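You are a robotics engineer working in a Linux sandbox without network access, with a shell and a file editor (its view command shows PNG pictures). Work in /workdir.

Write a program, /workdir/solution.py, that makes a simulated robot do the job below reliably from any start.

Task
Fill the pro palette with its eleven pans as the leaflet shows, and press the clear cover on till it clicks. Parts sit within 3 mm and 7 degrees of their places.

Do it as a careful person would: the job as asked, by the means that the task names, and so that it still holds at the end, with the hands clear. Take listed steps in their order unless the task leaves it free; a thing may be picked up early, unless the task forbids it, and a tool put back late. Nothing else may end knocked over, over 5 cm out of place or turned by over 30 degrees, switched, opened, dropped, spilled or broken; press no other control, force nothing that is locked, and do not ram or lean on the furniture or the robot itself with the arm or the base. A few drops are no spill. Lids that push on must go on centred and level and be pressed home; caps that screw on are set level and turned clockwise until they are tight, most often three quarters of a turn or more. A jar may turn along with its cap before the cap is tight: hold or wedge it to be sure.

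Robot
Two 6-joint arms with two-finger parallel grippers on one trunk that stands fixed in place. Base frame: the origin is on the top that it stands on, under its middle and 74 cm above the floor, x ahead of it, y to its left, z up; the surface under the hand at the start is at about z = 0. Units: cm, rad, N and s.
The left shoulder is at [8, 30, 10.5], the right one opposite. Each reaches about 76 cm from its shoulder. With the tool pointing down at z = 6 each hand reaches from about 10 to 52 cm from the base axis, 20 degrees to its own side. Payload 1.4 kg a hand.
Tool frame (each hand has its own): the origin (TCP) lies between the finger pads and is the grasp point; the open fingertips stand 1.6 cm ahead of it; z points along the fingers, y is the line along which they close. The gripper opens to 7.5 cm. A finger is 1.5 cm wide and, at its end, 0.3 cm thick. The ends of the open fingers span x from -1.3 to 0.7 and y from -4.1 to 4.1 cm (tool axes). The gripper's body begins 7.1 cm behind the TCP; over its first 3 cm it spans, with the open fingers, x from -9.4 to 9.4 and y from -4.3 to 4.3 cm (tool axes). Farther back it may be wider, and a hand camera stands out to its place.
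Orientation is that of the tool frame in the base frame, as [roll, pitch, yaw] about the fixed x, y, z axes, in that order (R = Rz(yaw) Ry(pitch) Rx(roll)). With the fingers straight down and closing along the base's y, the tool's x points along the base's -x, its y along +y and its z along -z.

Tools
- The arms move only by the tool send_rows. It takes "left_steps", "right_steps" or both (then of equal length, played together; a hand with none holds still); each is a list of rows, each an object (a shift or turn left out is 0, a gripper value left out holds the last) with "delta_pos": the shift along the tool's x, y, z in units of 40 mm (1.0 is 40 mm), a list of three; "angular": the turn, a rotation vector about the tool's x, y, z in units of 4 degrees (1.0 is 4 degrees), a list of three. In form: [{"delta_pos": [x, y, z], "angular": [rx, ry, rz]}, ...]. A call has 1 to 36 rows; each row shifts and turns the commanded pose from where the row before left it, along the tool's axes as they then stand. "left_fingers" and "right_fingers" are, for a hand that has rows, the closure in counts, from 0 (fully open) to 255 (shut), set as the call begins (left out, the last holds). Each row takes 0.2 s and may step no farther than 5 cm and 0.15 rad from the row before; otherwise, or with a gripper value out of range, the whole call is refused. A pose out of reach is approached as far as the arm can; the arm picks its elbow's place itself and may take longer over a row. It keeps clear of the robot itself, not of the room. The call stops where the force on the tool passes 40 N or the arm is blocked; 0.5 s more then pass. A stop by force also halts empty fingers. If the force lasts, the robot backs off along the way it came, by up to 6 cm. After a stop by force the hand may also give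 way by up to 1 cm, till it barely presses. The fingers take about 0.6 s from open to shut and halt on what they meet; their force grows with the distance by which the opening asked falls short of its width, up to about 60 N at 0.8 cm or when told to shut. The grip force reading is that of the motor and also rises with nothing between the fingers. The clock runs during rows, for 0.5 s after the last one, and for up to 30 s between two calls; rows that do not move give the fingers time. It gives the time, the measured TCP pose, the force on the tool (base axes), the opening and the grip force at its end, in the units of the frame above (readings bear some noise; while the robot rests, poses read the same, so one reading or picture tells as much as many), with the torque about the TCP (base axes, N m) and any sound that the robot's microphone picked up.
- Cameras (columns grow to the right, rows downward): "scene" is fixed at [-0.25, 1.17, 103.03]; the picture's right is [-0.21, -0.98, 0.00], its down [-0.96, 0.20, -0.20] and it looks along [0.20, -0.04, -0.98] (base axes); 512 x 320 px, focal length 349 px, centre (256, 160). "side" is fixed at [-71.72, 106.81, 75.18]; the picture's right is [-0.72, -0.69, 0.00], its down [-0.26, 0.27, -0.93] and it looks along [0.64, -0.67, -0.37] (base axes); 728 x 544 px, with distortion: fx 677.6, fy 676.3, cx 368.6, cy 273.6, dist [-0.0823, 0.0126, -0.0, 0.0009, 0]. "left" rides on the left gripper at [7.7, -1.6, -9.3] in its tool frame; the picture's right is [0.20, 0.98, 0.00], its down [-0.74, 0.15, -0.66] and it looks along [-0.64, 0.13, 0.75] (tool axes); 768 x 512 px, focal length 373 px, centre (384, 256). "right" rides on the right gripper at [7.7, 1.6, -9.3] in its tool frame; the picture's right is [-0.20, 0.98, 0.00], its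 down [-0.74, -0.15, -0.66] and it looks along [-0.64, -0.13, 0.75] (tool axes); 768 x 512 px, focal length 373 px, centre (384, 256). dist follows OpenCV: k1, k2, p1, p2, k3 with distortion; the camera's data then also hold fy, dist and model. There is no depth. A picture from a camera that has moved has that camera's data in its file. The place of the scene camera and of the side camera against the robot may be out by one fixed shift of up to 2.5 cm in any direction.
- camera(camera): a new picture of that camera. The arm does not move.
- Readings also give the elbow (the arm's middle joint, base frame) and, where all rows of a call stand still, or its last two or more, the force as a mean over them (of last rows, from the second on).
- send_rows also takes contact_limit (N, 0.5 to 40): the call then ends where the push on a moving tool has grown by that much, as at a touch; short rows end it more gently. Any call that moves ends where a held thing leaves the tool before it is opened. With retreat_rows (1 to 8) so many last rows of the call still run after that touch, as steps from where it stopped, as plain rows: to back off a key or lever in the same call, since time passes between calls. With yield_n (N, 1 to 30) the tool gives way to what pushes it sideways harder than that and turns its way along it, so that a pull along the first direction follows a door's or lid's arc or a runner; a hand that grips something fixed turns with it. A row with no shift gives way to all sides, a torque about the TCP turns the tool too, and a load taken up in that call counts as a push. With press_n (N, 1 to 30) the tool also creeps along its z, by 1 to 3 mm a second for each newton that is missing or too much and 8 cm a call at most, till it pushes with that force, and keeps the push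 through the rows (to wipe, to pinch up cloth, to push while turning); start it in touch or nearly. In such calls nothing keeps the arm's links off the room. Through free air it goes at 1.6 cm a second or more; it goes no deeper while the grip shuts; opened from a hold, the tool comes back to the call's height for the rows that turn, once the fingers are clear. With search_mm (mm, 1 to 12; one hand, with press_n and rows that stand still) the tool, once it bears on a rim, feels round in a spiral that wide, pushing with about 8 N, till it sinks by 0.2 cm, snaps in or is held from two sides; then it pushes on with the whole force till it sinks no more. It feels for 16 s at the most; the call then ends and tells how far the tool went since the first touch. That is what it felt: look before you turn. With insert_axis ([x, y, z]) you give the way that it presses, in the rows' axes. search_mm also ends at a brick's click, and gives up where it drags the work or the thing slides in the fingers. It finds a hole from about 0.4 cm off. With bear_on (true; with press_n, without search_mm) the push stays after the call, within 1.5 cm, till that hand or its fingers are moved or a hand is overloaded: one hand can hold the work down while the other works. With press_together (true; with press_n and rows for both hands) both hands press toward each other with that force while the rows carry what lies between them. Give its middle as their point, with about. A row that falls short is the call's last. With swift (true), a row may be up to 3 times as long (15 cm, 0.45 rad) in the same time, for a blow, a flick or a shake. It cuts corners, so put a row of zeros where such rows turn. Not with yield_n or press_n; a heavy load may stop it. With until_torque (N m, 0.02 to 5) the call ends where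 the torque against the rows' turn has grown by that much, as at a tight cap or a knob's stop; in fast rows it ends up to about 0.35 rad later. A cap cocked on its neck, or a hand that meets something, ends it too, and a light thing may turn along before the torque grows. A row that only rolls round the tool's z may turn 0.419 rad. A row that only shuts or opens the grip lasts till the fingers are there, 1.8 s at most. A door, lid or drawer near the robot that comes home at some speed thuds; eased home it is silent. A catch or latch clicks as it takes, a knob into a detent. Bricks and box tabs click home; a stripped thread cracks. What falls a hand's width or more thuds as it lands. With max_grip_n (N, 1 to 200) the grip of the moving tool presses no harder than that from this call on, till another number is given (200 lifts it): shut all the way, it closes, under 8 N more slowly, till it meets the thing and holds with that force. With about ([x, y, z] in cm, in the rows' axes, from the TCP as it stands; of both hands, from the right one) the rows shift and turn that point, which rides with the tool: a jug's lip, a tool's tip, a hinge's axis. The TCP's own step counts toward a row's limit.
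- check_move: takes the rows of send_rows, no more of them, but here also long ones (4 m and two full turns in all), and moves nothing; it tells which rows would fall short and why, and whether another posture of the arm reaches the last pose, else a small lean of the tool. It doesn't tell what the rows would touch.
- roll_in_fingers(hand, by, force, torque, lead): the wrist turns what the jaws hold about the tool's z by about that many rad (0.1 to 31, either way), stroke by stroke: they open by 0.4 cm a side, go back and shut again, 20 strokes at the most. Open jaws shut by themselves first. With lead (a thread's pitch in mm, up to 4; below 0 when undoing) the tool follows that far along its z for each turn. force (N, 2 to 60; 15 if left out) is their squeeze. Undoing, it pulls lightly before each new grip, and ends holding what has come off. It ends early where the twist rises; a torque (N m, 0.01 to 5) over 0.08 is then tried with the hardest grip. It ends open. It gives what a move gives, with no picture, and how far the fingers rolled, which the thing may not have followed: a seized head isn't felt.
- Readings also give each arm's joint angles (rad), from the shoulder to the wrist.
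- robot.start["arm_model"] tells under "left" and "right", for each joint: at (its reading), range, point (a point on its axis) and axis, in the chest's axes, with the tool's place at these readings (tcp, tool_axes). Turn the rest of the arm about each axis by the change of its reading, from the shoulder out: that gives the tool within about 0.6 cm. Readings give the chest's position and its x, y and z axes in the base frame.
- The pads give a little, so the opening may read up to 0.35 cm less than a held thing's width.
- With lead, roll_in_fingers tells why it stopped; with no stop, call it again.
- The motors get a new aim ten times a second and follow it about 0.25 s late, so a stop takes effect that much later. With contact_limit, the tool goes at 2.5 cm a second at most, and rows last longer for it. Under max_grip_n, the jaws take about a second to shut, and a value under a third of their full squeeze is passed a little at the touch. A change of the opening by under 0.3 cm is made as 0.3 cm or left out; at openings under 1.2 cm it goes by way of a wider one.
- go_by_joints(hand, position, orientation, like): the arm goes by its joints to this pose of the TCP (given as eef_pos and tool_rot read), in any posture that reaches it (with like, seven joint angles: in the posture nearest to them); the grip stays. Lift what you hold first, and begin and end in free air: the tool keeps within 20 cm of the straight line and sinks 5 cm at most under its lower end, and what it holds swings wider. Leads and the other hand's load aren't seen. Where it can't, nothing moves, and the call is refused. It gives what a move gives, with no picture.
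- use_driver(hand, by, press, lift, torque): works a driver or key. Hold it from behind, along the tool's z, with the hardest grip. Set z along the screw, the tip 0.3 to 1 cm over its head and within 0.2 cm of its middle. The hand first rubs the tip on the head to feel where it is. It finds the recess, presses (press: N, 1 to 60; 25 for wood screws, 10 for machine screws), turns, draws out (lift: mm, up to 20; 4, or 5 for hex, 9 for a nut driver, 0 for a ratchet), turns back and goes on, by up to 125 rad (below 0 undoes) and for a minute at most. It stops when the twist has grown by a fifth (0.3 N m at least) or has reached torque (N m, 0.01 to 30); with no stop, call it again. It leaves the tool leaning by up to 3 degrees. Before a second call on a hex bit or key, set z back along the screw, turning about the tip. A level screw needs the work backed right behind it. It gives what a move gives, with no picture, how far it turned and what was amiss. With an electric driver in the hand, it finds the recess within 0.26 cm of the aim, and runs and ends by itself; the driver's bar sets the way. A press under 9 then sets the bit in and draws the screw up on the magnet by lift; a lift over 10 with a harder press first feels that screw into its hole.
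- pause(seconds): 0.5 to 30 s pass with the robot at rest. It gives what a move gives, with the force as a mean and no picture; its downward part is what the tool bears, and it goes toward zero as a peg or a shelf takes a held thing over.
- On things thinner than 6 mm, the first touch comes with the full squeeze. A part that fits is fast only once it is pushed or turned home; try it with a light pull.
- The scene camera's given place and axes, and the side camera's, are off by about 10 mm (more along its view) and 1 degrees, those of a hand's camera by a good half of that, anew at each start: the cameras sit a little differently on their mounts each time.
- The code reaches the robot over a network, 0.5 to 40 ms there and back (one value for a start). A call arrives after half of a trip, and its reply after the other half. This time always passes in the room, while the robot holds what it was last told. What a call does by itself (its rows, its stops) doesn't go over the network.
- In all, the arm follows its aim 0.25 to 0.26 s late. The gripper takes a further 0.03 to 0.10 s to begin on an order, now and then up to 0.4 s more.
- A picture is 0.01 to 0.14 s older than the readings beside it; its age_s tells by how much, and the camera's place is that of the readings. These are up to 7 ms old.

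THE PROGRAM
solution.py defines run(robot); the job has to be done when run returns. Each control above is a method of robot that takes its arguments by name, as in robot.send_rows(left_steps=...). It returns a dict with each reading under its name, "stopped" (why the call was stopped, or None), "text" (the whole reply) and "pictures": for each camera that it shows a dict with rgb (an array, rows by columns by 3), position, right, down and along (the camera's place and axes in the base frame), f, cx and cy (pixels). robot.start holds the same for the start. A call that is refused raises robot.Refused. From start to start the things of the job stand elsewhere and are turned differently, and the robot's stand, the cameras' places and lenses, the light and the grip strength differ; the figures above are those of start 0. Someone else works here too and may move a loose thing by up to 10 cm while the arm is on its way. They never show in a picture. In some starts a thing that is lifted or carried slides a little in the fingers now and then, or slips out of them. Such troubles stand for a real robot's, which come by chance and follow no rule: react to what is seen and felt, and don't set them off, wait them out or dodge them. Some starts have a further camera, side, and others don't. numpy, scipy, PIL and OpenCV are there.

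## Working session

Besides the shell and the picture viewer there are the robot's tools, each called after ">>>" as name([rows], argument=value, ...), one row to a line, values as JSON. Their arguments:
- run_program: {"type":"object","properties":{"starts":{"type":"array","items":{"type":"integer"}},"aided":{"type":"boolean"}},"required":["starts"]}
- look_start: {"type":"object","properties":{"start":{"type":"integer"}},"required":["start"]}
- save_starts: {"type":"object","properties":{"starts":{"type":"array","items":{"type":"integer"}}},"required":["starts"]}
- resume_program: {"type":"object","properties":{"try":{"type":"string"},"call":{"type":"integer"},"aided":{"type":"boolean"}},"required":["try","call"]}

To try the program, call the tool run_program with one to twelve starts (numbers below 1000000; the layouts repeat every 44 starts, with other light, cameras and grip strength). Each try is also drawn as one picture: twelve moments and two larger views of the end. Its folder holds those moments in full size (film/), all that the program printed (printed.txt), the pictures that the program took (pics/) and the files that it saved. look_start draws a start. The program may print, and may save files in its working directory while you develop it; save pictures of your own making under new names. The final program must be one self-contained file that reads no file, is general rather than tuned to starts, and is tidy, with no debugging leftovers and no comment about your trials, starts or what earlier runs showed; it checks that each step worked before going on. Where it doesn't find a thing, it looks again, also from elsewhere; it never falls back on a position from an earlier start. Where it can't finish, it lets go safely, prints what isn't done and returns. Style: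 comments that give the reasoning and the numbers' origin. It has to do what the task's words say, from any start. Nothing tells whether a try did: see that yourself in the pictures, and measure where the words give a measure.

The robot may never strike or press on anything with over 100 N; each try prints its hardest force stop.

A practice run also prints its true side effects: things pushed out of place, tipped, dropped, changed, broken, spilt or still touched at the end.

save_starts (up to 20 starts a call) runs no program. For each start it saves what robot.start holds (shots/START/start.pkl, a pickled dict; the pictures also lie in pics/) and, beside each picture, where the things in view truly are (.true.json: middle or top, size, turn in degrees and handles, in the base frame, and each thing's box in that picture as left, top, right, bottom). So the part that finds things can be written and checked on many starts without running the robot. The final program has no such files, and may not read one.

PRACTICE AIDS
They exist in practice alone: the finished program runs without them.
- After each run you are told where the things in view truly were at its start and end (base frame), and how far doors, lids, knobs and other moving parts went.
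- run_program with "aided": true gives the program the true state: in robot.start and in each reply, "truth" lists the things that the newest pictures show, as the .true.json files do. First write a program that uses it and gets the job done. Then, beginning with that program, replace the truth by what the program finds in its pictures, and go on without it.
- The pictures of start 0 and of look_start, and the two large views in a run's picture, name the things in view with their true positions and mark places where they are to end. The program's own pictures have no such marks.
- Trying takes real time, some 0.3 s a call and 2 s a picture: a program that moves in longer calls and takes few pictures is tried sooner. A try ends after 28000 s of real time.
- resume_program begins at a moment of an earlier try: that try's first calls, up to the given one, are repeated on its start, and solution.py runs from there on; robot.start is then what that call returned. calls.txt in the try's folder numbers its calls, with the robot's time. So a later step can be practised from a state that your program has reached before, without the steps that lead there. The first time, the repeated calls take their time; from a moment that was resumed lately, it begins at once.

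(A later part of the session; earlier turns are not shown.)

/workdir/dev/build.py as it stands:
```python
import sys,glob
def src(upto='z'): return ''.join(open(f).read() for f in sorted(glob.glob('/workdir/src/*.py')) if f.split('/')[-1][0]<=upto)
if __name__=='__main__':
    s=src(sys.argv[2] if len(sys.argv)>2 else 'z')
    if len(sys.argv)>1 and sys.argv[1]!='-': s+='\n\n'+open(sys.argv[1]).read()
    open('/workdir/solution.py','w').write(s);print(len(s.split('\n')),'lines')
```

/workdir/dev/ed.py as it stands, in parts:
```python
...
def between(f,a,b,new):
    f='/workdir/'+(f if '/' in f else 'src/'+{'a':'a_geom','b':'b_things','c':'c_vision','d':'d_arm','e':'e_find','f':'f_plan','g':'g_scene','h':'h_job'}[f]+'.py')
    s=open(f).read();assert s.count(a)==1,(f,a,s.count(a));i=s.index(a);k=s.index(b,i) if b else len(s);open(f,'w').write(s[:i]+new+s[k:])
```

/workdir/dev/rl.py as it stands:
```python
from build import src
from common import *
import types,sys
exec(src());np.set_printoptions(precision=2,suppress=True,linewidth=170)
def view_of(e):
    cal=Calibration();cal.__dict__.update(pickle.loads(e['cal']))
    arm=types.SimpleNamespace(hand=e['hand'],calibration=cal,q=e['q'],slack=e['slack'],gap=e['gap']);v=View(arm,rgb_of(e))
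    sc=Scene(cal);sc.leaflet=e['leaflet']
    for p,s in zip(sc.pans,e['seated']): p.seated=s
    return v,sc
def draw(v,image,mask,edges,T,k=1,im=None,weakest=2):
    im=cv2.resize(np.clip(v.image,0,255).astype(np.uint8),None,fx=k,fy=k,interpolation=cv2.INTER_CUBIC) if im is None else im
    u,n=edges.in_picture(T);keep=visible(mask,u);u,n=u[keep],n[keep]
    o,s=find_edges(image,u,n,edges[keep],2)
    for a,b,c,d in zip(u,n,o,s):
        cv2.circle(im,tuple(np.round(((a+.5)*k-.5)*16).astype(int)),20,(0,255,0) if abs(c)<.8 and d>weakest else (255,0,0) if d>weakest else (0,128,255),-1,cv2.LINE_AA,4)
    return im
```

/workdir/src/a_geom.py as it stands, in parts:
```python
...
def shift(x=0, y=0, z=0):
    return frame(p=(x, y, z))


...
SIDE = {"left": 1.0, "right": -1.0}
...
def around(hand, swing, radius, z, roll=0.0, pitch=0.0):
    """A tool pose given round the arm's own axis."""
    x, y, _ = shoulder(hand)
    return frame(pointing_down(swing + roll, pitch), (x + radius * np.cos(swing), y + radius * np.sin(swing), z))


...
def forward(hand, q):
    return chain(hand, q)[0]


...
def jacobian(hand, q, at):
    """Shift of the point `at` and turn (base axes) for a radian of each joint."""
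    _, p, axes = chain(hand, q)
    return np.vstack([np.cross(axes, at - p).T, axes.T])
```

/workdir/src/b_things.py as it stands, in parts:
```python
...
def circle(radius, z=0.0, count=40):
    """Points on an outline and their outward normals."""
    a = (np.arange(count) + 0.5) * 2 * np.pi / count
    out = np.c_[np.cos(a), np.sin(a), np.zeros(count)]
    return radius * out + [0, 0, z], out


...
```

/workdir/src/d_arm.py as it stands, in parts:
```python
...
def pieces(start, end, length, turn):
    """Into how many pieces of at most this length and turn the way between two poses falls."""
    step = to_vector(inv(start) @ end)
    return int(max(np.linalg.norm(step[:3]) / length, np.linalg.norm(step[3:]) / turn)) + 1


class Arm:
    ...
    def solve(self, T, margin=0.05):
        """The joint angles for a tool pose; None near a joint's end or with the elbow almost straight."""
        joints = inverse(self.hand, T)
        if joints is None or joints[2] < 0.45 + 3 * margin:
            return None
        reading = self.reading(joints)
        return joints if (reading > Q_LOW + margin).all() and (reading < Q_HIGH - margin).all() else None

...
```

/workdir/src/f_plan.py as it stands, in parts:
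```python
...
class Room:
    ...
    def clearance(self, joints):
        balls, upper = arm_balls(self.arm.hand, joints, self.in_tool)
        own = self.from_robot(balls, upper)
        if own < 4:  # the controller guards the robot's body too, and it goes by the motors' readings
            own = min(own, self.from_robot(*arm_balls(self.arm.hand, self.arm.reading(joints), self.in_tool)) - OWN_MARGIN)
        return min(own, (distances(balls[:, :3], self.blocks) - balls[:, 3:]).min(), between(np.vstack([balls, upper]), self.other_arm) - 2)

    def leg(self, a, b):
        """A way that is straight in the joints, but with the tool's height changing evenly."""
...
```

```bash
cd /workdir; cat src/e_find.py; cat dev/t29.py; cat dev/ed.py
```

```text
# ---------------------------------------------------------------- finding things

class View:
    """A hand-camera picture, white-balanced on the grey fingers, with the readings that go with it."""

    def __init__(self, arm, rgb):
        self.hand, self.calibration, self.q, self.slack = arm.hand, arm.calibration, arm.q, arm.slack
        self.mask = finger_mask(self.calibration.mount(self.hand), arm.gap)
        image = prepare(rgb)
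        white = image[:400][cv2.erode(self.mask, np.ones((25, 25), np.uint8))[:400] > 0].mean(0)
        self.image = image * (white.mean() / white)
        self.light = np.percentile(self.image[self.mask == 0].mean(1), 85)

    @property
    def camera(self):
        q = self.q + self.calibration.error(self.hand, self.q, self.slack)
        return forward(self.hand, q) @ self.calibration.mount(self.hand)

    def linear(self):
        """Blur mixes light, not pixel values: at this gamma a colour's edge shows where it truly is."""
        return 200 * (np.maximum(self.image, 0) / 200) ** 1.6

    def on_plane(self, pixels, z):
        """Where the rays through these pixels meet a level plane (far off if they miss it)."""
        camera = self.camera
        rays = np.c_[(pixels - CENTRE) / FOCAL, np.ones(len(pixels))] @ camera[:3, :3].T
        return camera[:3, 3] + rays * (z - camera[2, 3]) / np.minimum(rays[:, 2:], -0.01)

    def scan(self, evidence, points, weights, places, yaws):
        """For a model stood at each yaw and place on the table, the evidence at its points."""
        back = inv(self.camera)
        evidence = (evidence * (self.mask == 0)).astype(np.float32)
        origins = apply(back, np.c_[places, np.zeros(len(places))]).astype(np.float32)
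        scores = []
        for yaw in yaws:
            P = origins[:, None] + (points @ (back[:3, :3] @ rz(yaw)).T).astype(np.float32)
            u = np.where(P[..., 2:] > 2, project(P), -9).astype(np.float32)
            scores.append(cv2.remap(evidence, u[..., 0], u[..., 1], cv2.INTER_NEAREST) @ weights)
        return np.array(scores)


def workplace(step):
    """Places on the table that an arm can reach (60 cm from its axis, with the hand tilted out)."""
    places = grid(np.arange(-6, 64, step), span(72, step))
    reach = np.min([np.linalg.norm(places - shoulder(hand)[:2], axis=1) for hand in SIDE], 0)
    return places[(reach < 60) & (reach > 8)]


def best_places(scores, places, yaws, count):
    """The best (score, place, yaw) of a scan, clearly apart from each other."""
    scores, best = scores.copy(), []
    for _ in range(count):
        i, j = np.unravel_index(scores.argmax(), scores.shape)
        best.append((scores[i, j], places[j], yaws[i]))
        scores[np.ix_(np.abs(wrap(yaws - yaws[i], np.pi)) < 0.4, np.linalg.norm(places - places[j], axis=1) < 4)] = -np.inf
    return best


def spread_of(fit):
    """How well the picture alone fixes a fit's place (cm)."""
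    return np.sqrt(np.trace(np.linalg.inv(fit.information + np.diag([1e-2] * 3 + [1e2] * 3))[:3, :3]))


def palette_edges(pans, eye):
    """The palette's outline as seen from `eye` (its frame), its empty wells and its seated pans."""
    rims = [(INSERT_HALF, 0, 0.4), (CASE_HALF, -CASE_EDGE, 0.5), (CASE_HALF, BOARD_TOP - PALETTE_TOP, 2.2)]
    rims = [Edges(*rectangle(*half, z, 20, corner), GREY) for half, z, corner in rims]
    # On each side only the rim that stands out farthest, seen from there, meets the light board.
    outermost = np.argmax([((rim.points - eye) * rim.out).sum(1) / (eye[2] - rim.points[:, 2]) for rim in rims], 0)
    edges = rims[0][outermost == 0] + rims[1][outermost == 1] + rims[2][outermost == 2]
    for pan in pans:
        if pan.seated:
            points, out = pan.inlay()
            edges += Edges(apply(pan.seat, points), out, -chroma(pan.colour), ceiling=0, play=WELL_PLAY)
        else:
            points, out = pan.outline(WELL_PLAY, SEAT_DEPTH - PAN_HEIGHT)
            edges += Edges(apply(pan.seat, points), out, GREY)
    return edges


def fit_palette(view, pans, guess, mask, reaches):
    edges = palette_edges(pans, inv(guess)[:3, 3])
    behind_pans = np.zeros_like(mask)
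    for pan in pans:
        if pan.seated:
            cover_up(behind_pans, apply(guess @ pan.seat, pan.hull(0.1)))
    edges = edges[visible(behind_pans, edges.in_picture(guess)[0]) | (edges.points[:, 2] > 0)]
    return Fit(view.image, mask, edges, guess, [1, 1, 1, 0.06, 0.06, 0.06], reaches, view.light / 100)


def refit_palette(view, pans, guess, mask):
    """The palette's fit from a guess that may be 3 cm and 8 degrees out."""
    edges = palette_edges(pans, inv(guess)[:3, 3])[::3]
    turned = [guess @ frame(rz(yaw)) for yaw in span(8, 2) * DEG]
    guess = slide(view.image, mask, edges, turned, grid(span(3, 0.25), span(3, 0.25), span(2.4, 1.2)), 2, 0.04)
    return fit_palette(view, pans, guess, mask, (10, 7, 5, 3, 2, 2))


def find_palette(view, pans):
    """A dark oblong with a light surround, proved by its wells. Returns its fit, or None."""
    dark = np.clip((0.62 - cv2.GaussianBlur(view.image[..., 0], (0, 0), 3) / view.light) / 0.15, -1, 1)
    inside = np.c_[grid(span(5.4, 1.8), span(8.4, 2.1)), np.full(63, PALETTE_TOP)]
    around = rectangle(CASE_HALF[0] + 2.2, CASE_HALF[1] + 2.2, BOARD_TOP + 1, 12, 0.5)[0]
    weights = np.r_[np.full(len(inside), 0.6 / len(inside)), np.full(len(around), -0.4 / len(around))]
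    places, yaws = workplace(1.5), np.arange(-90, 90, 10) * DEG
    for score, place, yaw in best_places(view.scan(dark, np.vstack([inside, around]), weights, places, yaws), places, yaws, 2):
        for turn in (0, np.pi) if score > 0.45 else ():
            fit = refit_palette(view, pans, inv(view.camera) @ frame(rz(yaw + turn), (*place, PALETTE_TOP)), view.mask)
            if fit.match > 0.68 and fit.seen > 200:
                return fit
    return None


def find_leaflet(views):
    """The leaflet's pose, from its pattern of dark pictures in all these views; or None."""
    left, up = grid(span(27, 1.5), np.arange(1.5, 26, 1.5)).T
    printed = sum(dark * (left > a) * (left < b) * (up > c) * (up < d) for a, b, c, d, dark in LEAFLET_PRINT)
    points, weights = on_leaflet(left, up), (printed - printed.mean()) / np.sum((printed - printed.mean()) ** 2)
    darkness = []
    for view in views:
        grey = cv2.GaussianBlur(view.image.mean(2), (0, 0), 3)
        darkness.append(np.clip(1 - grey / np.maximum(cv2.dilate(grey, np.ones((91, 91), np.uint8)), 1), 0, 0.6) - 0.15)
    places, yaws = grid(np.arange(36, 62, 1.5), span(48, 1.5)), span(12, 6) * DEG
    for step in (0.4, None):
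        scores = sum(view.scan(dark, points, weights, places, yaws) for view, dark in zip(views, darkness))
        score, place, yaw = best_places(scores, places, yaws, 1)[0]
        if step:
            places, yaws = place + grid(span(2, step), span(2, step)), yaw + span(4.5, 1.5) * DEG
    return frame(rz(yaw), (*place, 0)) if score > 0.3 else None  # a view of the whole sheet would score 1


def fit_cover(view, guess, spread, reaches):
    """Fits both edges of the gold band; the clear body itself hardly shows."""
    inner = np.array(CASE_HALF) - BAND_WIDTH
    edges = Edges(*rectangle(*CASE_HALF, 0, 30, 0.5), -chroma(GOLD)) + Edges(*rectangle(*inner, 0, 30, 0.5), chroma(GOLD))
    return Fit(view.image, view.mask, edges, guess, spread, reaches, view.light / 120)


def find_cover(view, places, height):
    """A thin gold frame at about this height. Returns its fit, or None."""
    gold = (view.image @ chroma(GOLD).astype(np.float32)) / (view.image.mean(2) + 20)
    band = np.clip(cv2.morphologyEx(cv2.GaussianBlur(gold, (0, 0), 1), cv2.MORPH_TOPHAT, np.ones((23, 23), np.uint8)) / 0.09 - 0.4, 0, 1)
    points = rectangle(*CASE_HALF, height, 16, 0.5)[0]
    weights, yaws = np.full(len(points), 1 / len(points)), np.arange(-90, 90, 6) * DEG
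    wide, narrow = (cv2.GaussianBlur(cv2.dilate(band, np.ones((k, k), np.uint8)), (0, 0), k / 4) - 0.3 for k in (19, 7))
    best = None
    for score, place, yaw in best_places(view.scan(wide, points, weights, places, yaws), places, yaws, 4):
        if score < 0.12:
            break
        near, turns = place + grid(span(1.6, 0.2), span(1.6, 0.2)), yaw + span(6, 1.5) * DEG
        _, place, yaw = best_places(view.scan(narrow, points, weights, near, turns), near, turns, 1)[0]
        guess = inv(view.camera) @ frame(rz(yaw), (*place, height))
        fit = fit_cover(view, guess, [1, 1, 0.6, 0.06, 0.06, 0.08], (16, 12, 8, 5, 3, 2, 2))
        if fit.match > 0.65 and fit.seen > 100 and spread_of(fit) < 0.5:
            if best is None or fit.match ** 2 * fit.seen > best.match ** 2 * best.seen:
                best = fit
    return best


def tint(colour):
    """A colour's hue and saturation as a point in a plane, whatever its brightness."""
    r, g, b = colour / max(np.mean(colour), 1)
    return np.array([r - (g + b) / 2, 0.866 * (g - b)])


def tint_error(pan, colour):
    """Under 1 for the pan's own colour. Its hue holds to a few degrees, but glare pales it, a dark one to under half."""
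    own, seen = tint(pan.colour), tint(colour)
    own = own * np.clip(seen @ own / (own @ own), 1 / (1 + (76 / pan.colour.mean()) ** 2.2), 1)
    return np.linalg.norm(seen - own) / (0.06 + 0.24 * np.linalg.norm(own))


def fit_pan(view, pan, guess, shift_by, lift_by, tilt_by, reaches, held=False):
    """Fits the edge between a pan's colour and its metal rim."""
    spread = [shift_by, shift_by, lift_by, tilt_by, tilt_by, 1e-3 if pan.is_round else 0.3]
    weakest = 0.6 + 0.025 * np.linalg.norm(pan.colour - pan.colour.mean())
    edges = Edges(*pan.inlay(held), -chroma(pan.colour), ceiling=0)
    fit = Fit(view.linear, view.mask, edges, guess, spread, reaches, weakest)
    inner = project(apply(fit.pose, pan.outline(-0.7)[0]))
    colours = sample(view.image, inner[None])[0][visible(view.mask, inner)]
    lit = colours[np.argsort(-colours.sum(1))[:len(colours) // (3 if held else 1)]]  # the fingers' shade drains the colour
    if len(colours) < 10 or fit.seen < 16 or tint_error(pan, np.median(lit, 0)) > 1:
        fit.match = 0.0
    return fit


def even_patches(view):
    """The outline and colour of each patch of even colour, at three tolerances."""
    soft = cv2.GaussianBlur(view.image, (0, 0), 0.9)
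    slope = np.hypot(cv2.Sobel(soft, cv2.CV_32F, 1, 0), cv2.Sobel(soft, cv2.CV_32F, 0, 1)).max(2) / 8 / view.light
    for limit in (0.018, 0.009, 0.04):
        even = cv2.morphologyEx(((slope < limit) & (view.mask == 0)).astype(np.uint8), cv2.MORPH_OPEN, np.ones((2, 2), np.uint8))
        _, labels, boxes, _ = cv2.connectedComponentsWithStats(even, connectivity=4)
        for label, (x, y, w, h, area) in enumerate(boxes):
            if label and 20 < area < 60000 and area > 0.25 * w * h:
                patch = labels[y:y + h, x:x + w] == label
                outline = cv2.convexHull(cv2.findNonZero(patch.astype(np.uint8)))[:, 0] + [x, y]
                yield outline, np.median(soft[y:y + h, x:x + w][patch], 0)


def find_pans(view, pans, ground, hidden):
    """Each of these pans that shows in the view, with its fit.

    ground(point) is the height of what a pan would lie on there; hidden(eye, point) rules out
    places behind the leaflet, whose print shows pans too.
    """
    camera, found = view.camera, {}
    for outline, colour in even_patches(view):
        for pan in pans:
            if tint_error(pan, colour) > 1 or (pan in found and found[pan].match > 0.9):
                continue
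            middle = view.on_plane(outline, BOARD_TOP + PAN_HEIGHT).mean(0)
            top = ground(middle) + PAN_HEIGHT
            (x, y), size, angle = cv2.minAreaRect(view.on_plane(outline, top)[:, :2].astype(np.float32))
            middle = np.array([x, y, top])
            distance = np.linalg.norm(middle - camera[:3, 3])
            # The patch lacks the blurred border, some 3 px wide.
            scale = (np.sort(size) + 6 * distance / FOCAL) / (2 * np.array(pan.half))
            if distance > 60 or scale[0] < 0.45 or scale[1] < 0.6 or scale.max() > 1.8 or hidden(camera[:3, 3], middle):
                continue
            guess = inv(camera) @ frame(rz((angle + 90 * (size[0] > size[1])) * DEG), middle)
            fit = fit_lying_pan(view, pan, guess)
            if fit.match > max(0.72, found[pan].match if pan in found else 0):
                found[pan] = fit
    return found


def fit_lying_pan(view, pan, guess):
    """Most pans lie flat, but one may lean on the board's edge or on the rim of a well."""
    reach = int(np.clip(0.45 * FOCAL / guess[2, 3], 4, 12))
    reaches = (reach, reach, (reach + 2) // 2, 2, 2)
    flat = fit_pan(view, pan, guess, 1, 0.4, 0.015, reaches)
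    free = fit_pan(view, pan, flat.pose, 1, 0.5, 0.3, reaches[2:])
    if flat.match > 0.85 and (free.match < flat.match - 0.1 or tilt_of(view.camera @ free.pose) < 5 * DEG):
        return flat
    for way in np.arange(4) * np.pi / 2 if free.match < 0.9 else ():
        leaning = guess @ to_pose([0, 0, 0, 0.45 * np.cos(way), 0.45 * np.sin(way), 0])
        free = max(free, fit_pan(view, pan, leaning, 1, 0.5, 0.3, reaches), key=lambda fit: fit.match)
    return free if tilt_of(view.camera @ free.pose) < 55 * DEG else flat
from rl import *
import time
def job_at(run,s,i):
    L=runlog2(run,s);e=L[i];d=load(s%44);j=Job(types.SimpleNamespace(start=d));j.calibration.__dict__.update(pickle.loads(e['cal']));j.scene.leaflet=e['leaflet']
    for a in j.arms:
        a.q=a.reading(inverse(a.hand,j.rest_pose(a)));j.parked.add(a);a.follow=lambda path,a=a,**k:(print('path',len(path)),setattr(a,'q',a.reading(path[-1])))
    arm=[a for a in j.arms if a.hand==e['hand']][0];arm.q=e['q'];arm.gap=e['gap'];j.parked.discard(arm)
    for p,sd in zip(j.scene.pans,e['seated']): p.seated=sd
    for p in j.scene.parts:
        t=e['truth'].get('palette cover' if p.is_cover else p.name)
        if t: p.note(frame(rz((t['yaw']+90)*DEG),t['centre'])@shift(z=.3 if p.is_cover else .7),.5)
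        if p.name==e['held']: arm.take(p,e['hold'])
    return j,arm
def explain(room,q):
    o=[]
    for qq in (q,room.arm.reading(q)):
        b,u=arm_balls(room.arm.hand,qq,room.in_tool);D=distances(b[:,:3],robot_blocks())-b[:,3:];o.append(f'robot {D.min():.2f} {np.unravel_index(D.argmin(),D.shape)[1]}/{np.unravel_index(D.argmin(),D.shape)[0]} self {between(b[:len(room.in_tool)],u):.2f}')
    b,u=arm_balls(room.arm.hand,q,room.in_tool);D=distances(b[:,:3],room.blocks)-b[:,3:]
    return o,f'blocks {D.min():.2f} {np.unravel_index(D.argmin(),D.shape)[1]} other {between(np.vstack([b,u]),room.other_arm)-2:.2f}'
if __name__=='__main__':
    _r=Room.route
    def route(s,goal):
        print('from',s.arm.joints,explain(s,s.arm.joints));print('to',goal,forward(s.arm.hand,goal)[:3,3],explain(s,goal));t=time.time();r=_r(s,goal);print('route',r and len(r),'%.1f s'%(time.time()-t));return r
    Room.route=route
    j,arm=job_at(21,9,45)
    try: j.look=lambda a:1/0;j.put_down(arm)
    except (Setback,ZeroDivisionError) as e: print(e)
    j,arm=job_at(21,40,49);p=j.scene.pans[7];p.note(shift(1.7,18.6,1.6),.5);a,g,d=j.choose_grip(p);print(a.hand,g.pitch/DEG)
    try: j.travel(a,j.above(a,p,g),g.gap)
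    except Setback as e: print(e)
def sub(f,a,b):
    f='/workdir/'+(f if '/' in f else 'src/'+{'a':'a_geom','b':'b_things','c':'c_vision','d':'d_arm','e':'e_find','f':'f_plan','g':'g_scene','h':'h_job'}[f]+'.py')
    s=open(f).read();assert s.count(a)==1,(f,a,s.count(a));open(f,'w').write(s.replace(a,b))
def between(f,a,b,new):
    f='/workdir/'+(f if '/' in f else 'src/'+{'a':'a_geom','b':'b_things','c':'c_vision','d':'d_arm','e':'e_find','f':'f_plan','g':'g_scene','h':'h_job'}[f]+'.py')
    s=open(f).read();assert s.count(a)==1,(f,a,s.count(a));i=s.index(a);k=s.index(b,i) if b else len(s);open(f,'w').write(s[:i]+new+s[k:])
```

```bash
cd /workdir; cat src/d_arm.py; cat dev/dbg.py
```

```text
# ---------------------------------------------------------------- where the hands truly are

class Calibration:
    """A Kalman filter for what the motor readings don't tell, fed by every sight of the palette.

    For each arm: a fixed error of each joint, its sag under the arm's weight, its backlash, a
    remainder that changes as the arm moves on, and the camera's seat. Then the palette's pose.
    """
    OFFSET, SAG, BACKLASH, REST, MOUNT = (np.arange(6) + 6 * k for k in range(5))
    FIRST = {"left": 0, "right": 30}
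    PALETTE = np.arange(60, 66)
    REST_SPREAD = 0.002

    def __init__(self):
        arm = np.r_[[0.02, 0.025, 0.025, 0.04, 0.04, 0.04], [0.004] * 3, [0.01] * 3, [0.003] * 6,
                    [self.REST_SPREAD] * 6, [0.02] * 3, [0.003] * 3]
        self.x = np.zeros(66)
        self.P = np.diag(np.square(np.r_[arm, arm, np.zeros(6)]))
        self.mounts, self.palette_guess = {}, None
        # The joints' errors turn the hand by degrees, but they shift its fingertips by some millimetres only.
        for hand, (swing, radius) in itertools.product(SIDE, ((-0.6, 24), (0, 42), (0.6, 30))):
            T = around(hand, swing, radius, 5)
            q = inverse(hand, T)
            H = jacobian(hand, q, T[:3, 3])[:3] @ self.pattern(hand, q, np.zeros(6))
            self.P -= self.P @ H.T @ np.linalg.solve(H @ self.P @ H.T + 0.7 ** 2 * np.eye(3), H @ self.P)

    def part(self, hand, name):
        return self.FIRST[hand] + name

    def pattern(self, hand, q, slack):
        """The matrix that turns the state into the six joint errors."""
        A = np.zeros((6, 66))
        for name, factor in ((self.OFFSET, 1), (self.SAG, gravity_torque(hand, q)), (self.BACKLASH, slack), (self.REST, 1)):
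            A[range(6), self.part(hand, name)] = factor
        return A

    def error(self, hand, q, slack):
        return self.pattern(hand, q, slack) @ self.x

    def mount(self, hand):
        return self.mounts[hand] @ to_pose(self.x[self.part(hand, self.MOUNT)])

    @property
    def palette(self):
        return self.palette_guess @ to_pose(self.x[self.PALETTE])

    def place_palette(self, T):
        """Starts the palette anew, lying flat at about this place."""
        self.palette_guess = frame(rz(yaw_of(T)), (T[0, 3], T[1, 3], PALETTE_TOP))
        self.x[self.PALETTE] = self.P[self.PALETTE] = self.P[:, self.PALETTE] = 0
        self.P[self.PALETTE, self.PALETTE] = np.square([5, 5, 0.03, 0.002, 0.002, 0.2])

    def loosen_palette(self, by):
        """The palette may have been pushed this far (cm) over the board."""
        self.P[self.PALETTE, self.PALETTE] += np.square([by, by, 0, 0, 0, by / 10])

    def moved(self, hand, by):
        """The remainder is forgotten as the joints move on."""
        rest, keep = self.part(hand, self.REST), np.exp(-np.abs(by) / 0.3 - 0.03)
        self.x[rest] *= keep
        self.P[rest] *= keep[:, None]
        self.P[:, rest] *= keep
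        self.P[rest, rest] += self.REST_SPREAD ** 2 * (1 - keep ** 2)

    def predict(self, hand, q, slack):
        """The palette before the camera, and how that changes with the state."""
        A, palette = self.pattern(hand, q, slack), self.palette
        true = q + A @ self.x
        seen = inv(forward(hand, true) @ self.mount(hand)) @ palette
        H = -np.kron(np.eye(2), palette[:3, :3].T) @ jacobian(hand, true, palette[:3, 3]) @ A
        back = seen[:3, :3].T
        H[:, self.part(hand, self.MOUNT)] = -np.block([[back, back @ np.cross(np.eye(3), seen[:3, 3]).T],
                                                       [np.zeros((3, 3)), back]])
        H[:, self.PALETTE] = np.eye(6)
        return seen, H

    def surprise(self, hand, q, slack, fit):
        """How many standard deviations a fit lies from what was expected."""
        seen, H = self.predict(hand, q, slack)
        miss = to_vector(inv(seen) @ fit.pose)
        return np.sqrt(abs(miss @ fit.information @ np.linalg.solve(H @ self.P @ H.T @ fit.information + np.eye(6), miss)))

    def update(self, hand, q, slack, fit):
        before = self.x.copy()
        for _ in range(3):
            seen, H = self.predict(hand, q, slack)
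            gain = self.P @ H.T @ fit.information @ np.linalg.inv(H @ self.P @ H.T @ fit.information + np.eye(6))
            self.x = before + gain @ (to_vector(inv(seen) @ fit.pose) + H @ (self.x - before))
        self.P -= gain @ H @ self.P
        self.P = (self.P + self.P.T) / 2


# ---------------------------------------------------------------- moving an arm

# How far each joint stays behind its command (rad) when it moves down and up: its friction.
LAG = np.array([[-7, -19, -18, -12, -13, -14], [5, 14, 13, 11, 11, 13]]) / 1000
BACKLASH = 0.004
FULL_GAP = 7.5


class Setback(Exception):
    """A step didn't work out; it is tried again in another way."""


def row(start, end):
    step = to_vector(inv(start) @ end)
    return {"delta_pos": (step[:3] / 4).tolist(), "angular": (step[3:] / (4 * DEG)).tolist()}


def pieces(start, end, length, turn):
    """Into how many pieces of at most this length and turn the way between two poses falls."""
    step = to_vector(inv(start) @ end)
    return int(max(np.linalg.norm(step[:3]) / length, np.linalg.norm(step[3:]) / turn)) + 1


class Arm:
    """One arm. `q` and `command` are in the motors' terms; all else is where the arm truly is."""

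    def __init__(self, robot, hand, calibration):
        self.robot, self.hand, self.calibration = robot, hand, calibration
        self.q, self.slack, self.lag = None, np.zeros(6), LAG.copy()
        self.held, self.hold = None, None  # what the fingers hold, and its pose in the tool frame
        self.width, self.stretch = 0.0, 1.0  # its width, and a factor that corrects its distance from the camera
        self.command, self.clicked, self.partner = None, False, None
        self.read(robot.start)

    def read(self, reply):
        h = self.hand
        pose = frame(Rotation.from_euler("xyz", reply[h + "_tool_rot"]).as_matrix(), reply[h + "_eef_pos"])
        q = np.array(reply[h + "_joint angles"])[[0, 1, 3, 4, 5, 6]]
        from_pose = inverse(h, pose)
        if from_pose is not None and np.abs(from_pose - q).max() < 0.004:
            q = from_pose  # the pose is given to 0.1 mm, which the rounded joint angles would spoil
        if self.q is not None:
            self.slack = np.clip(self.slack + (q - self.q) / BACKLASH, -1, 1)
            self.calibration.moved(h, q - self.q)
        self.q, self.text, self.gap = q, reply["text"], reply[h + "_finger_gap"]
        self.clicked |= any("heard" in line and ("snap" in line or "click" in line) for line in self.text.splitlines())

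    @property
    def joints(self):
        return self.q + self.calibration.error(self.hand, self.q, self.slack)

    @property
    def tool(self):
        return forward(self.hand, self.joints)

    def reading(self, joints):
        return joints - self.calibration.error(self.hand, joints, np.zeros(6))

    def solve(self, T, margin=0.05):
        """The joint angles for a tool pose; None near a joint's end or with the elbow almost straight."""
        joints = inverse(self.hand, T)
        if joints is None or joints[2] < 0.45 + 3 * margin:
            return None
        reading = self.reading(joints)
        return joints if (reading > Q_LOW + margin).all() and (reading < Q_HIGH - margin).all() else None

    def resync(self):
        """Rows count from the commanded pose. Where that isn't known, it is set to the present one."""
        if self.command is None:
            self.command, T = self.q.copy(), forward(self.hand, self.q)
            try:
                self.read(self.robot.go_by_joints(hand=self.hand, position=T[:3, 3].tolist(), like=np.insert(self.q, 2, 0).tolist(),
                                                  orientation=Rotation.from_matrix(T[:3, :3]).as_euler("xyz").tolist()))
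            except self.robot.Refused:
                pass  # the present pose is then the best guess, and the lags that are learnt take up the rest

    def cut(self, a, b):
        """The way between two joint commands in pieces that a row may have (5 cm, 0.15 rad)."""
        if pieces(forward(self.hand, a), forward(self.hand, b), 4.8, 0.14) == 1:
            return [b]
        return self.cut(a, (a + b) / 2) + self.cut((a + b) / 2, b)

    def send(self, commands, gap=None, **options):
        """Sends joint commands as rows."""
        h, path = self.hand, [self.command]
        if gap is not None:
            options[h + "_fingers"] = int(np.clip(round(255 * (1 - gap / FULL_GAP)), 0, 255))
        for command in commands:
            path += self.cut(path[-1], command)
        for first in range(0, len(path) - 1, 36):
            poses = [forward(h, q) for q in path[first:first + 37]]
            try:
                reply = self.robot.send_rows(**{h + "_steps": [row(a, b) for a, b in zip(poses, poses[1:])]}, **options)
            except self.robot.Refused as why:
                raise Setback(f"a move of the {h} arm was refused: {why}")
            self.read(reply)
            trouble = reply["stopped"] or ("out of reach" in self.text and "a row was out of reach")
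            if "commanded pose is now the measured one" in self.text:  # that goes for both arms
                self.partner.read(reply)
                self.command, self.partner.command = self.q.copy(), None
            elif trouble or "press_n" in options:
                self.command = None
            else:
                self.command = path[first + len(poses) - 1]
            if self.held is not None and self.gap < self.width - 0.6:
                raise Setback(f"the {self.let_go().name} slipped out")
            if trouble and "press_n" not in options:
                raise Setback(f"the {h} arm stopped: {trouble}")

    def follow(self, path, free=True, settle=3, **options):
        """Runs through these joint angles, each command leading its joint by the friction's lag.

        In free air the lag that is left at the end is learnt, so a repeated move comes closer.
        """
        self.resync()
        commands, command, at, slack, way = [], self.command, self.q, self.slack, np.zeros(6)
        backlash = self.calibration.x[self.calibration.part(self.hand, Calibration.BACKLASH)]
        for goal in map(self.reading, path):
            ahead = goal - backlash * slack - at
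            moves = np.abs(ahead) > 0.0012
            way, slack = np.where(moves, np.sign(ahead), way), np.where(moves, np.sign(ahead), slack)
            at = np.where(moves, goal - backlash * slack, at)
            command = np.where(moves, at + np.where(way > 0, self.lag[1], self.lag[0]), command)
            commands.append(command)
        self.send(commands + commands[-1:] * settle, **options)
        if free and np.abs(command - self.q).max() > 0.045:
            self.command = None  # twice what friction explains: the command isn't what it was thought to be
        elif free:
            for j in np.flatnonzero(way):
                k = int(way[j] > 0)
                self.lag[k, j] += 0.4 * (np.clip(command[j] - self.q[j], LAG[k, j] - 0.012, LAG[k, j] + 0.012) - self.lag[k, j])

    def straight(self, start, end, step):
        """The joint angles along a straight move of the tool."""
        count, d = pieces(start, end, step, 0.08), to_vector(inv(start) @ end)
        path = [self.solve(start @ to_pose(d * k / count), -0.02) for k in range(1, count + 1)]
        if any(joints is None for joints in path):
            raise Setback(f"a straight move is out of the {self.hand} arm's reach")
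        return path

    def line(self, T, step, **options):
        self.follow(self.straight(self.tool, T, step), **options)

    def dipped(self, joints, point, z):
        """The joint angles at which the shoulder alone has brought a point of the tool frame to height z."""
        joints = joints.copy()
        for _ in range(2):
            at = apply(forward(self.hand, joints), point)
            joints[1] += (z - at[2]) / jacobian(self.hand, joints, at)[2, 1]
        return joints

    def trim(self, point, target):
        """Corrects the wrist till a dip of the shoulder would take `point` to within 0.4 mm of `target`.

        Joints stick and slip, so each move ends some 0.5 mm off by chance: the fewer move, the better.
        """
        for _ in range(7):
            joints = self.dipped(self.joints, point, target[2])
            miss = (target - apply(forward(self.hand, joints), point))[:2]
            if np.linalg.norm(miss) < 0.04:
                return
            turn = np.linalg.solve(jacobian(self.hand, joints, target)[:2, 3:5], miss)
            self.follow([self.joints + np.r_[0, 0, 0, np.clip(turn, -0.02, 0.02), 0]], settle=2)

    def take(self, part, hold):
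        self.held, self.hold, self.stretch = part, hold, 1.0
        self.width = self.gap + 0.13  # the pads give that much

    def let_go(self):
        """Forgets the held part, which now has to be looked for under the hand."""
        part, self.held = self.held, None
        part.note(self.tool @ self.hold, np.inf)
        return part

    def stay(self, rows, **options):
        """Rows that stand still, while the fingers move or the tool presses."""
        self.resync()
        self.send([self.command] * rows, **options)
# ---- development wrapper
import pickle,time,os,json
np.set_printoptions(precision=2,suppress=True,linewidth=170)
LOG=[];TRUTH={};NC=[0];T0=time.process_time()
DF=open('dbg.txt','a');OUT=[];_print=print
def P_(*a): _print(f'[{NC[0]}]',*a,file=DF,flush=True)
def print(*a): P_('!!',*a);OUT.append(f'[{NC[0]}] '+' '.join(map(str,a)))
class Spy:
    def __init__(s,r): s.r=r;s.start=r.start;s.Refused=r.Refused;s.tr(r.start)
    def tr(s,r):
        for t in r.get('truth',[]) or []: TRUTH[t['name']]=t
    def __getattr__(s,n):
        f=getattr(s.r,n)
        def g(**k):
            r=f(**k);NC[0]+=1;s.tr(r)
            x=[l for l in r['text'].split('\n') if not l.startswith(('left_','right_','chest','clock','left joints','right joints','elbow','picture'))]
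            if n!='camera' and (r['stopped'] or 'heard' in r['text'] or 'reach' in r['text'] or 'press_n' in k): P_('   ',n,{a:b for a,b in k.items() if 'steps' not in a and 'axis' not in a},r['stopped'],' | '.join(x)[:330])
            return r
        return g
def _wrap(cls,name,after):
    f=getattr(cls,name)
    def g(s,*a,**k):
        r=f(s,*a,**k);after(s,r,*a,**k);return r
    setattr(cls,name,g)
def _look(s,arm,afresh=False,_f=Job.look):
    before=arm.tool;LAST.clear();n=len(LOG)
    try: v=_f(s,arm,afresh)
    finally:
        LOG[-1].update(hold=arm.hold,held=arm.held and arm.held.name,cal=pickle.dumps(s.calibration.__dict__ if len(LOG)<30 else {k:v for k,v in s.calibration.__dict__.items() if k!='P'}),seated=[p.seated for p in s.scene.pans],truth=dict(TRUTH),leaflet=s.scene.leaflet)
        pickle.dump(LOG[-1],open('log.pkl','ab'))
    d=to_vector(inv(before)@arm.tool);m=''
    if arm.held is not None:
        a,z,t,y=s.scene.misfit(arm.held,arm.tool@arm.hold);m=f'held {LAST.get("hold","")} aside {a:.2f} up {z:.2f} tilt {t/DEG:.1f} turn {y/DEG:.1f}'
    P_(f'look {n} {arm.hand[0]}',arm.tool[:3,3].round(1),LAST.get('pal',''),f'corr {np.linalg.norm(d[:3]):.2f} {np.linalg.norm(d[3:])/DEG:.1f}' if v.shows_palette else '-',m)
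    return v
LAST={}
Job.look=_look
_wrap(View,'__init__',lambda s,r,arm,rgb:LOG.append(dict(hand=arm.hand,q=arm.q,slack=arm.slack,gap=arm.gap,call=NC[0])))
_wrap(Calibration,'surprise',lambda s,r,h,q,sl,fit:LAST.update(pal=f'pal {fit.match:.2f}/{fit.seen} s{r:.1f}'))
def _hold(s,arm,view,_f=Job.see_hold):
    h=arm.hold;r=_f(s,arm,view);d=to_vector(inv(h)@arm.hold);LAST['hold']=f'd {np.linalg.norm(d[:3]):.2f} {np.linalg.norm(d[3:])/DEG:.1f} depth {TIP-arm.hold[2,3]:.2f}'+('' if r else ' NOT SEEN');return r
Job.see_hold=_hold
_wrap(Job,'choose_grip',lambda s,r,p:P_('no grip',p.name,p.pose[:3,3]) if r is None else P_(f'grip {p.name} at',p.pose[:3,3].round(1),f'tilt {tilt_of(p.pose)/DEG:.0f}',r[0].hand,f'pitch {r[1].pitch/DEG:.0f} gap {r[1].gap:.1f} cost {r[1].cost:.1f}','direct' if r[2] else 'relay',f'cpu {time.process_time()-T0:.0f}'))
def _home(s,view,part,_f=Scene.is_home,_m=Scene.misfit):
    got=[]
    Scene.misfit=lambda s,p,T:(got.append(_m(s,p,T)),got[-1])[1]
    r=_f(s,view,part);Scene.misfit=_m;a,z,t,y=got[-1];P_(f'   home {part.name} {r} {a:.2f} {z:.2f} {t/DEG:.1f} {y/DEG:.1f}');return r
Scene.is_home=_home
def _bear(s,r):
    tr=TRUTH;P_('palette',to_vector(s.calibration.palette)[[0,1,5]],tr.get('pro palette',{}).get('centre'),'leaflet',s.scene.leaflet is not None and to_vector(s.scene.leaflet)[[0,1,5]],tr.get('palette leaflet',{}).get('centre'),tr.get('palette leaflet',{}).get('yaw'),f'cpu {time.process_time()-T0:.0f}')
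    o=[]
    for p in s.scene.parts:
        t=tr.get('palette cover' if p.is_cover else p.name)
        o.append(p.name[:4]+(' NONE' if p.pose is None else ' ?' if not t else f' {np.linalg.norm(p.pose[:2,3]-t["centre"][:2]):.1f}'+(f' t{tilt_of(p.pose)/DEG:.0f}/{t["tilt"]:.0f}' if t["tilt"] or tilt_of(p.pose)>.03 else '')))
    P_('; '.join(o))
    if STOP_AFTER_SURVEY: raise Setback('survey only')
_wrap(Job,'get_bearings',_bear)
def _line(s,T,*a,_f=Arm.line,**k):
    _f(s,T,*a,**k)
    if VERBOSE: d=(s.tool-T)[:3,3]*10;P_('      line miss mm',d.round(1),(to_vector(inv(T)@s.tool)[3:]/DEG).round(1),'' if k.get('free',True) else 'contact')
Arm.line=_line
def _trim(s,point,target,_f=Arm.trim):
    n=NC[0];_f(s,point,target);j=s.dipped(s.joints,point,target[2]);P_(f'      trim {NC[0]-n} miss mm',((apply(forward(s.hand,j),point)-target)[:2]*10).round(1),f'height {apply(s.tool,point)[2]-target[2]-.05:.2f}')
Arm.trim=_trim
def _enter(s,r,arm,aim):
    a,z,t,y=s.scene.misfit(arm.held,arm.tool@arm.hold);t_=TRUTH.get(arm.held.name,{}).get('centre');P_(f'      entered {arm.held.name} aside {a:.2f} up {z:.2f} stretch {arm.stretch:.3f}')
_wrap(Job,'enter',_enter)
def _follow(s,path,free=True,settle=3,_f=Arm.follow,**k):
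    q0=s.q;_f(s,path,free,settle,**k)
    pickle.dump(dict(call=NC[0],hand=s.hand,q0=q0,q=s.q,command=s.command,goal=s.reading(path[-1]),path=np.array(path[-4:]),free=free,lag=s.lag.copy(),held=s.held is not None,slack=s.slack),open('lag.pkl','ab'))
Arm.follow=_follow
_run=run
def run(robot):
    try: _run(Spy(robot))
    finally: print(f'cpu {time.process_time()-T0:.0f} pictures {len(LOG)}');_print('\n'.join(o[:110] for o in (OUT if len(OUT)<7 else OUT[:4]+OUT[-2:])))
STOP_AFTER_SURVEY=False;VERBOSE=False
```

```bash
cd /workdir/dev; cat rl.py | head -40; python t29.py
```

```text
from build import src
from common import *
import types,sys
exec(src());np.set_printoptions(precision=2,suppress=True,linewidth=170)
def view_of(e):
    cal=Calibration();cal.__dict__.update(pickle.loads(e['cal']))
    arm=types.SimpleNamespace(hand=e['hand'],calibration=cal,q=e['q'],slack=e['slack'],gap=e['gap']);v=View(arm,rgb_of(e))
    sc=Scene(cal);sc.leaflet=e['leaflet']
    for p,s in zip(sc.pans,e['seated']): p.seated=s
    return v,sc
def draw(v,image,mask,edges,T,k=1,im=None,weakest=2):
    im=cv2.resize(np.clip(v.image,0,255).astype(np.uint8),None,fx=k,fy=k,interpolation=cv2.INTER_CUBIC) if im is None else im
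    u,n=edges.in_picture(T);keep=visible(mask,u);u,n=u[keep],n[keep]
    o,s=find_edges(image,u,n,edges[keep],2)
    for a,b,c,d in zip(u,n,o,s):
        cv2.circle(im,tuple(np.round(((a+.5)*k-.5)*16).astype(int)),20,(0,255,0) if abs(c)<.8 and d>weakest else (255,0,0) if d>weakest else (0,128,255),-1,cv2.LINE_AA,4)
    return im
from [ 0.84 -0.35  2.31  1.31  1.62 -0.7 ] (['robot 4.36 3/85 self 2.97', 'robot 3.84 3/85 self 2.46'], 'blocks 0.98 3 other 32.08')
to [ 2.23  0.65  1.42  1.2   2.23 -1.4 ] [-7.27 -9.56  7.56] (['robot 1.18 2/97 self 21.19', 'robot 0.93 2/97 self 21.01'], 'blocks 1.10 3 other 15.76')
route None 8.4 s
there is no clear way for the left arm
left -29.000000000000004
from [1.14 0.67 1.16 1.3  1.56 0.08] (['robot 13.27 1/65 self 13.76', 'robot 14.11 1/65 self 13.31'], 'blocks 0.92 3 other 4.32')
to [ 2.16  0.17  2.08  1.39  1.67 -0.17] [ 0.08 16.98  6.81] (['robot 1.01 2/70 self 2.42', 'robot 0.61 2/70 self 2.47'], 'blocks 1.10 3 other 28.55')
route None 2.1 s
there is no clear way for the left arm
```

```bash
cd /workdir/dev; cat t10.py; ls ../runs | tail -15; grep -n "purple" ../runs/021_start40/dbg.txt | head -30
```

```text
# offline planning test on true layouts
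from build import src
from common import *
import types,time,sys
exec(src());np.set_printoptions(precision=2,suppress=True,linewidth=170)
def setup(s):
    d=load(s);tr=truth(s);rob=types.SimpleNamespace(start=d);j=Job(rob)
    for h in SIDE: j.calibration.mounts[h]=nominal_mount(h)
    pal=tr['pro palette']['centre'] if 'pro palette' in tr else [26.6,19.5,0]
    j.calibration.place_palette(shift(*pal))
    lf=tr.get('palette leaflet',dict(yaw=-90,centre=[59,19.5,0]));j.scene.leaflet=frame(rz((lf['yaw']+90)*DEG),lf['centre'][:2]+[0])@shift(-9.9)
    for p in j.scene.parts:
        t=tr.get('palette cover' if p.is_cover else p.name)
        if t:
            c=np.array(t['centre']);R=rz((t['yaw']+90)*DEG)
            if t['tilt']>2:
                d=c[:2]-[pal[0]+5,pal[1]];o=np.abs(d)-[14,28];w=np.r_[unit(np.maximum(o,0))*np.sign(d) if o.max()>0 else np.eye(2)[o.argmax()]*np.sign(d),0]
                R=Rotation.from_rotvec(np.cross([0,0,1],w)*t['tilt']*DEG).as_matrix()@R
            p.note(frame(R,c)@shift(z=.3 if p.is_cover else .7),.5)
    for a in j.arms: a.q=inverse(a.hand,j.rest_pose(a));j.parked.add(a)
    return j
def route_ok(j,a,g,p):
    a.follow=lambda path,**k:setattr(a,'q',path[-1]);out=[];a.gap=g.gap
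    try:
        j.go(a,j.above(a,p,g),g.gap);j.go(a,j.rest_pose(a))
    except Setback: out=['NOWAY']
    a.q=inverse(a.hand,j.rest_pose(a));return out
if __name__=='__main__':
  n=nr=0
  for s in range(int(sys.argv[1]),int(sys.argv[2])):
    j=setup(s);o=[];t=time.time()
    for p in j.scene.parts:
        if p.pose is None: o.append('?');p.seated=True;continue
        try:
            a,g,d=j.choose_grip(p) or 1/0;o+=route_ok(j,a,g,p);n+=1;nr+=not d;o.append(f"{a.hand[0]}{g.pitch/DEG:.0f}{'' if d else 'R'}{'n' if g.gap-g.width<1 else ''}{'s' if g.gap-g.width<.6 else ''}")
        except ZeroDivisionError: o.append(f'FAIL {p.name} {p.pose[:3,3]}')
        p.seated=True
    print(s,j.calibration.palette[:2,3],' '.join(o),'%.1f'%(time.time()-t))
  print(n,nr)
018_start6
019_start0
020_start0
021_start12
021_start15
021_start18
021_start2
021_start22
021_start24
021_start26
021_start3
021_start38
021_start4
021_start40
021_start9
84:[211] grip purple shadow pan at [ 1.7 18.6  1.6] tilt 0 left pitch -29 gap 4.4 cost 2.1 relay cpu 38
86:[211] grip purple shadow pan at [ 1.7 18.6  1.6] tilt 0 left pitch -29 gap 4.4 cost 2.1 relay cpu 47
88:[211] grip purple shadow pan at [ 1.7 18.6  1.6] tilt 0 left pitch -36 gap 4.4 cost 3.2 relay cpu 57
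90:[211] grip purple shadow pan at [ 1.7 18.6  1.6] tilt 0 left pitch -29 gap 4.4 cost 2.1 relay cpu 67
92:[211] grip purple shadow pan at [ 1.7 18.6  1.6] tilt 0 left pitch -36 gap 4.4 cost 3.2 relay cpu 76
94:[211] grip purple shadow pan at [ 1.7 18.6  1.6] tilt 0 left pitch -29 gap 4.4 cost 2.1 relay cpu 85
96:[211] grip purple shadow pan at [ 1.7 18.6  1.6] tilt 0 left pitch -36 gap 4.4 cost 3.2 relay cpu 95
98:[211] grip purple shadow pan at [ 1.7 18.6  1.6] tilt 0 left pitch -29 gap 4.4 cost 2.1 relay cpu 104
234:[509]    home purple shadow pan False 0.00 0.00 0.0 0.0
246:[511]    home purple shadow pan False 0.00 0.00 0.0 0.0
250:[511] grip purple shadow pan at [ 1.6 18.7  1.8] tilt 0 left pitch -29 gap 4.4 cost 2.1 relay cpu 132
252:[512] grip purple shadow pan at [ 1.6 18.7  1.8] tilt 0 left pitch -36 gap 4.4 cost 3.2 relay cpu 142
254:[512] grip purple shadow pan at [ 1.6 18.7  1.8] tilt 0 left pitch -29 gap 4.4 cost 2.1 relay cpu 153
256:[512] grip purple shadow pan at [ 1.6 18.7  1.8] tilt 0 left pitch -36 gap 4.4 cost 3.2 relay cpu 164
258:[512] grip purple shadow pan at [ 1.6 18.7  1.8] tilt 0 left pitch -29 gap 4.4 cost 2.1 relay cpu 174
260:[512] grip purple shadow pan at [ 1.6 18.7  1.8] tilt 0 left pitch -36 gap 4.4 cost 3.2 relay cpu 185
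262:[512] grip purple shadow pan at [ 1.6 18.7  1.8] tilt 0 left pitch -29 gap 4.4 cost 2.1 relay cpu 195
264:[512] grip purple shadow pan at [ 1.6 18.7  1.8] tilt 0 left pitch -36 gap 4.4 cost 3.2 relay cpu 206
274:[515]    home purple shadow pan False 0.00 -0.00 0.0 0.0
278:[515] grip purple shadow pan at [ 1.6 18.7  1.8] tilt 0 left pitch -29 gap 4.4 cost 2.1 relay cpu 217
280:[516] grip purple shadow pan at [ 1.6 18.7  1.8] tilt 0 left pitch -36 gap 4.4 cost 3.2 relay cpu 228
282:[516] grip purple shadow pan at [ 1.6 18.7  1.8] tilt 0 left pitch -29 gap 4.4 cost 2.1 relay cpu 238
284:[516] grip purple shadow pan at [ 1.6 18.7  1.8] tilt 0 left pitch -36 gap 4.4 cost 3.2 relay cpu 248
286:[516] grip purple shadow pan at [ 1.6 18.7  1.8] tilt 0 left pitch -29 gap 4.4 cost 2.1 relay cpu 258
288:[516] grip purple shadow pan at [ 1.6 18.7  1.8] tilt 0 left pitch -36 gap 4.4 cost 3.2 relay cpu 269
290:[516] grip purple shadow pan at [ 1.6 18.7  1.8] tilt 0 left pitch -29 gap 4.4 cost 2.1 relay cpu 279
292:[516] grip purple shadow pan at [ 1.6 18.7  1.8] tilt 0 left pitch -36 gap 4.4 cost 3.2 relay cpu 290
302:[519]    home purple shadow pan False 0.00 0.00 0.0 0.0
314:[521]    home purple shadow pan False 0.00 0.00 0.0 0.0
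318:[523] !! Not in place: purple shadow pan, cover
```

```bash
cd /workdir/dev; cat > e10.py <<'EOF'
from ed import *
between('f','    def leg(self, a, b):','# ---------------------------------------------------------------- ways to grip','''    def leg(self, a, b, least):
        """A way that is straight in the joints, but with the tool's height changing evenly; None if it has less room than `least`."""
        hand, path = self.arm.hand, {}
        start, end = forward(hand, a), forward(hand, b)
        count = int(max(np.linalg.norm(jacobian(hand, q, T[:3, 3])[:3] @ (b - a)) for q, T in ((a, start), (b, end))) / 2.6)
        count = max(count, int(np.abs(b - a).max() / 0.09), pieces(start, end, 2.6, 0.09))
        for k in sorted(range(1, count), key=lambda k: -(k & -k)):  # coarse steps first: a blocked leg is soon known
            even = a + k / count * (b - a)
            T = forward(hand, even)
            T[2, 3] = start[2, 3] + k / count * (end[2, 3] - start[2, 3])
            joints = self.arm.solve(T, 0.0)
            path[k] = even if joints is None else joints
            if self.clearance(path[k]) < least:
                return None
        return [path[k] for k in range(1, count)] + [b]

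    def way_points(self, ends):
        """Yields poses to go by: first the handy ones, then ever more for the tight spots."""
        hand, tools = self.arm.hand, [forward(self.arm.hand, end) for end in ends]
        swings, rolls = -SIDE[hand] * ends[:, 0], SIDE[hand] * ends[:, 5]
        yield ([shift(z=rise) @ T for T in tools for rise in (2, 6)]
               + [around(hand, *values) for values in itertools.product(swings, (22, 31), (9, 13), {0, *rolls.round(1)})])
        yield ([shift(*away * way[:2], rise) @ T for T in tools for way in circle(1, 0, 8)[0] for away, rise in ((3, 1), (8, 3))]
               + [shift(z=rise) @ forward(hand, np.r_[q, end[1:]]) for end in ends for q in np.linspace(*ends[:, 0], 5) for rise in (0.5, 3)])
        low, high = [min(swings) - 0.3, 13, 6, min(rolls) - 0.6, -0.8], [max(swings) + 0.3, 34, 16, max(rolls) + 0.6, 0.5]
        yield [around(hand, *values) for values in np.random.default_rng(0).uniform(low, high, (150, 5))]

    def route(self, goal):
        """The shortest clear way from where the arm is; or None."""
        nodes, legs = [self.arm.joints, goal], {}
        for poses in self.way_points(np.array(nodes)):
            nodes += [joints for joints in map(self.arm.solve, poses) if joints is not None]
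            path = self.shortest(nodes, legs)
            if path is not None:
                return path
        return None

    def shortest(self, nodes, legs):
        """From the first of these joint angles to the second. A leg is checked, and noted in `legs`, only once a best way wants it."""
        # The arm cuts corners by up to 1 cm; less is accepted only where an end itself has less.
        room = np.minimum([self.clearance(joints) for joints in nodes], 1.0)
        length = np.linalg.norm((np.array(nodes)[:, None] - np.array(nodes)) * [3, 3, 3, 1, 1, 0.6], axis=2) + 0.1
        length[2 + np.flatnonzero(room[2:] < min(room[:2].max(), 0.6))] = np.inf
        for _ in range(1000):
            before, stops = dijkstra(length, indices=0, return_predecessors=True)[1], [1]
            if before[1] < 0:
                break
            while stops[0] != 0:
                stops.insert(0, before[stops[0]])
            for i, j in zip(stops, stops[1:]):
                if (i, j) not in legs:
                    legs[i, j] = self.leg(nodes[i], nodes[j], min(room[i], room[j]) - 0.2)
                if legs[i, j] is None:
                    length[i, j] = np.inf
                    break
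            else:
                return [joints for i, j in zip(stops, stops[1:]) for joints in legs[i, j] + [nodes[j]]]
        return None


''')
EOF
python e10.py; python t29.py
```

```text
from [ 0.84 -0.35  2.31  1.31  1.62 -0.7 ] (['robot 4.36 3/85 self 2.97', 'robot 3.84 3/85 self 2.46'], 'blocks 0.98 3 other 32.08')
to [ 2.23  0.65  1.42  1.2   2.23 -1.4 ] [-7.27 -9.56  7.56] (['robot 1.18 2/97 self 21.19', 'robot 0.93 2/97 self 21.01'], 'blocks 1.10 3 other 15.76')
route None 5.8 s
there is no clear way for the left arm
left -29.000000000000004
from [1.14 0.67 1.16 1.3  1.56 0.08] (['robot 13.27 1/65 self 13.76', 'robot 14.11 1/65 self 13.31'], 'blocks 0.92 3 other 4.32')
to [ 2.16  0.17  2.08  1.39  1.67 -0.17] [ 0.08 16.98  6.81] (['robot 1.01 2/70 self 2.42', 'robot 0.61 2/70 self 2.47'], 'blocks 1.10 3 other 28.55')
route 36 2.8 s
path 36
```

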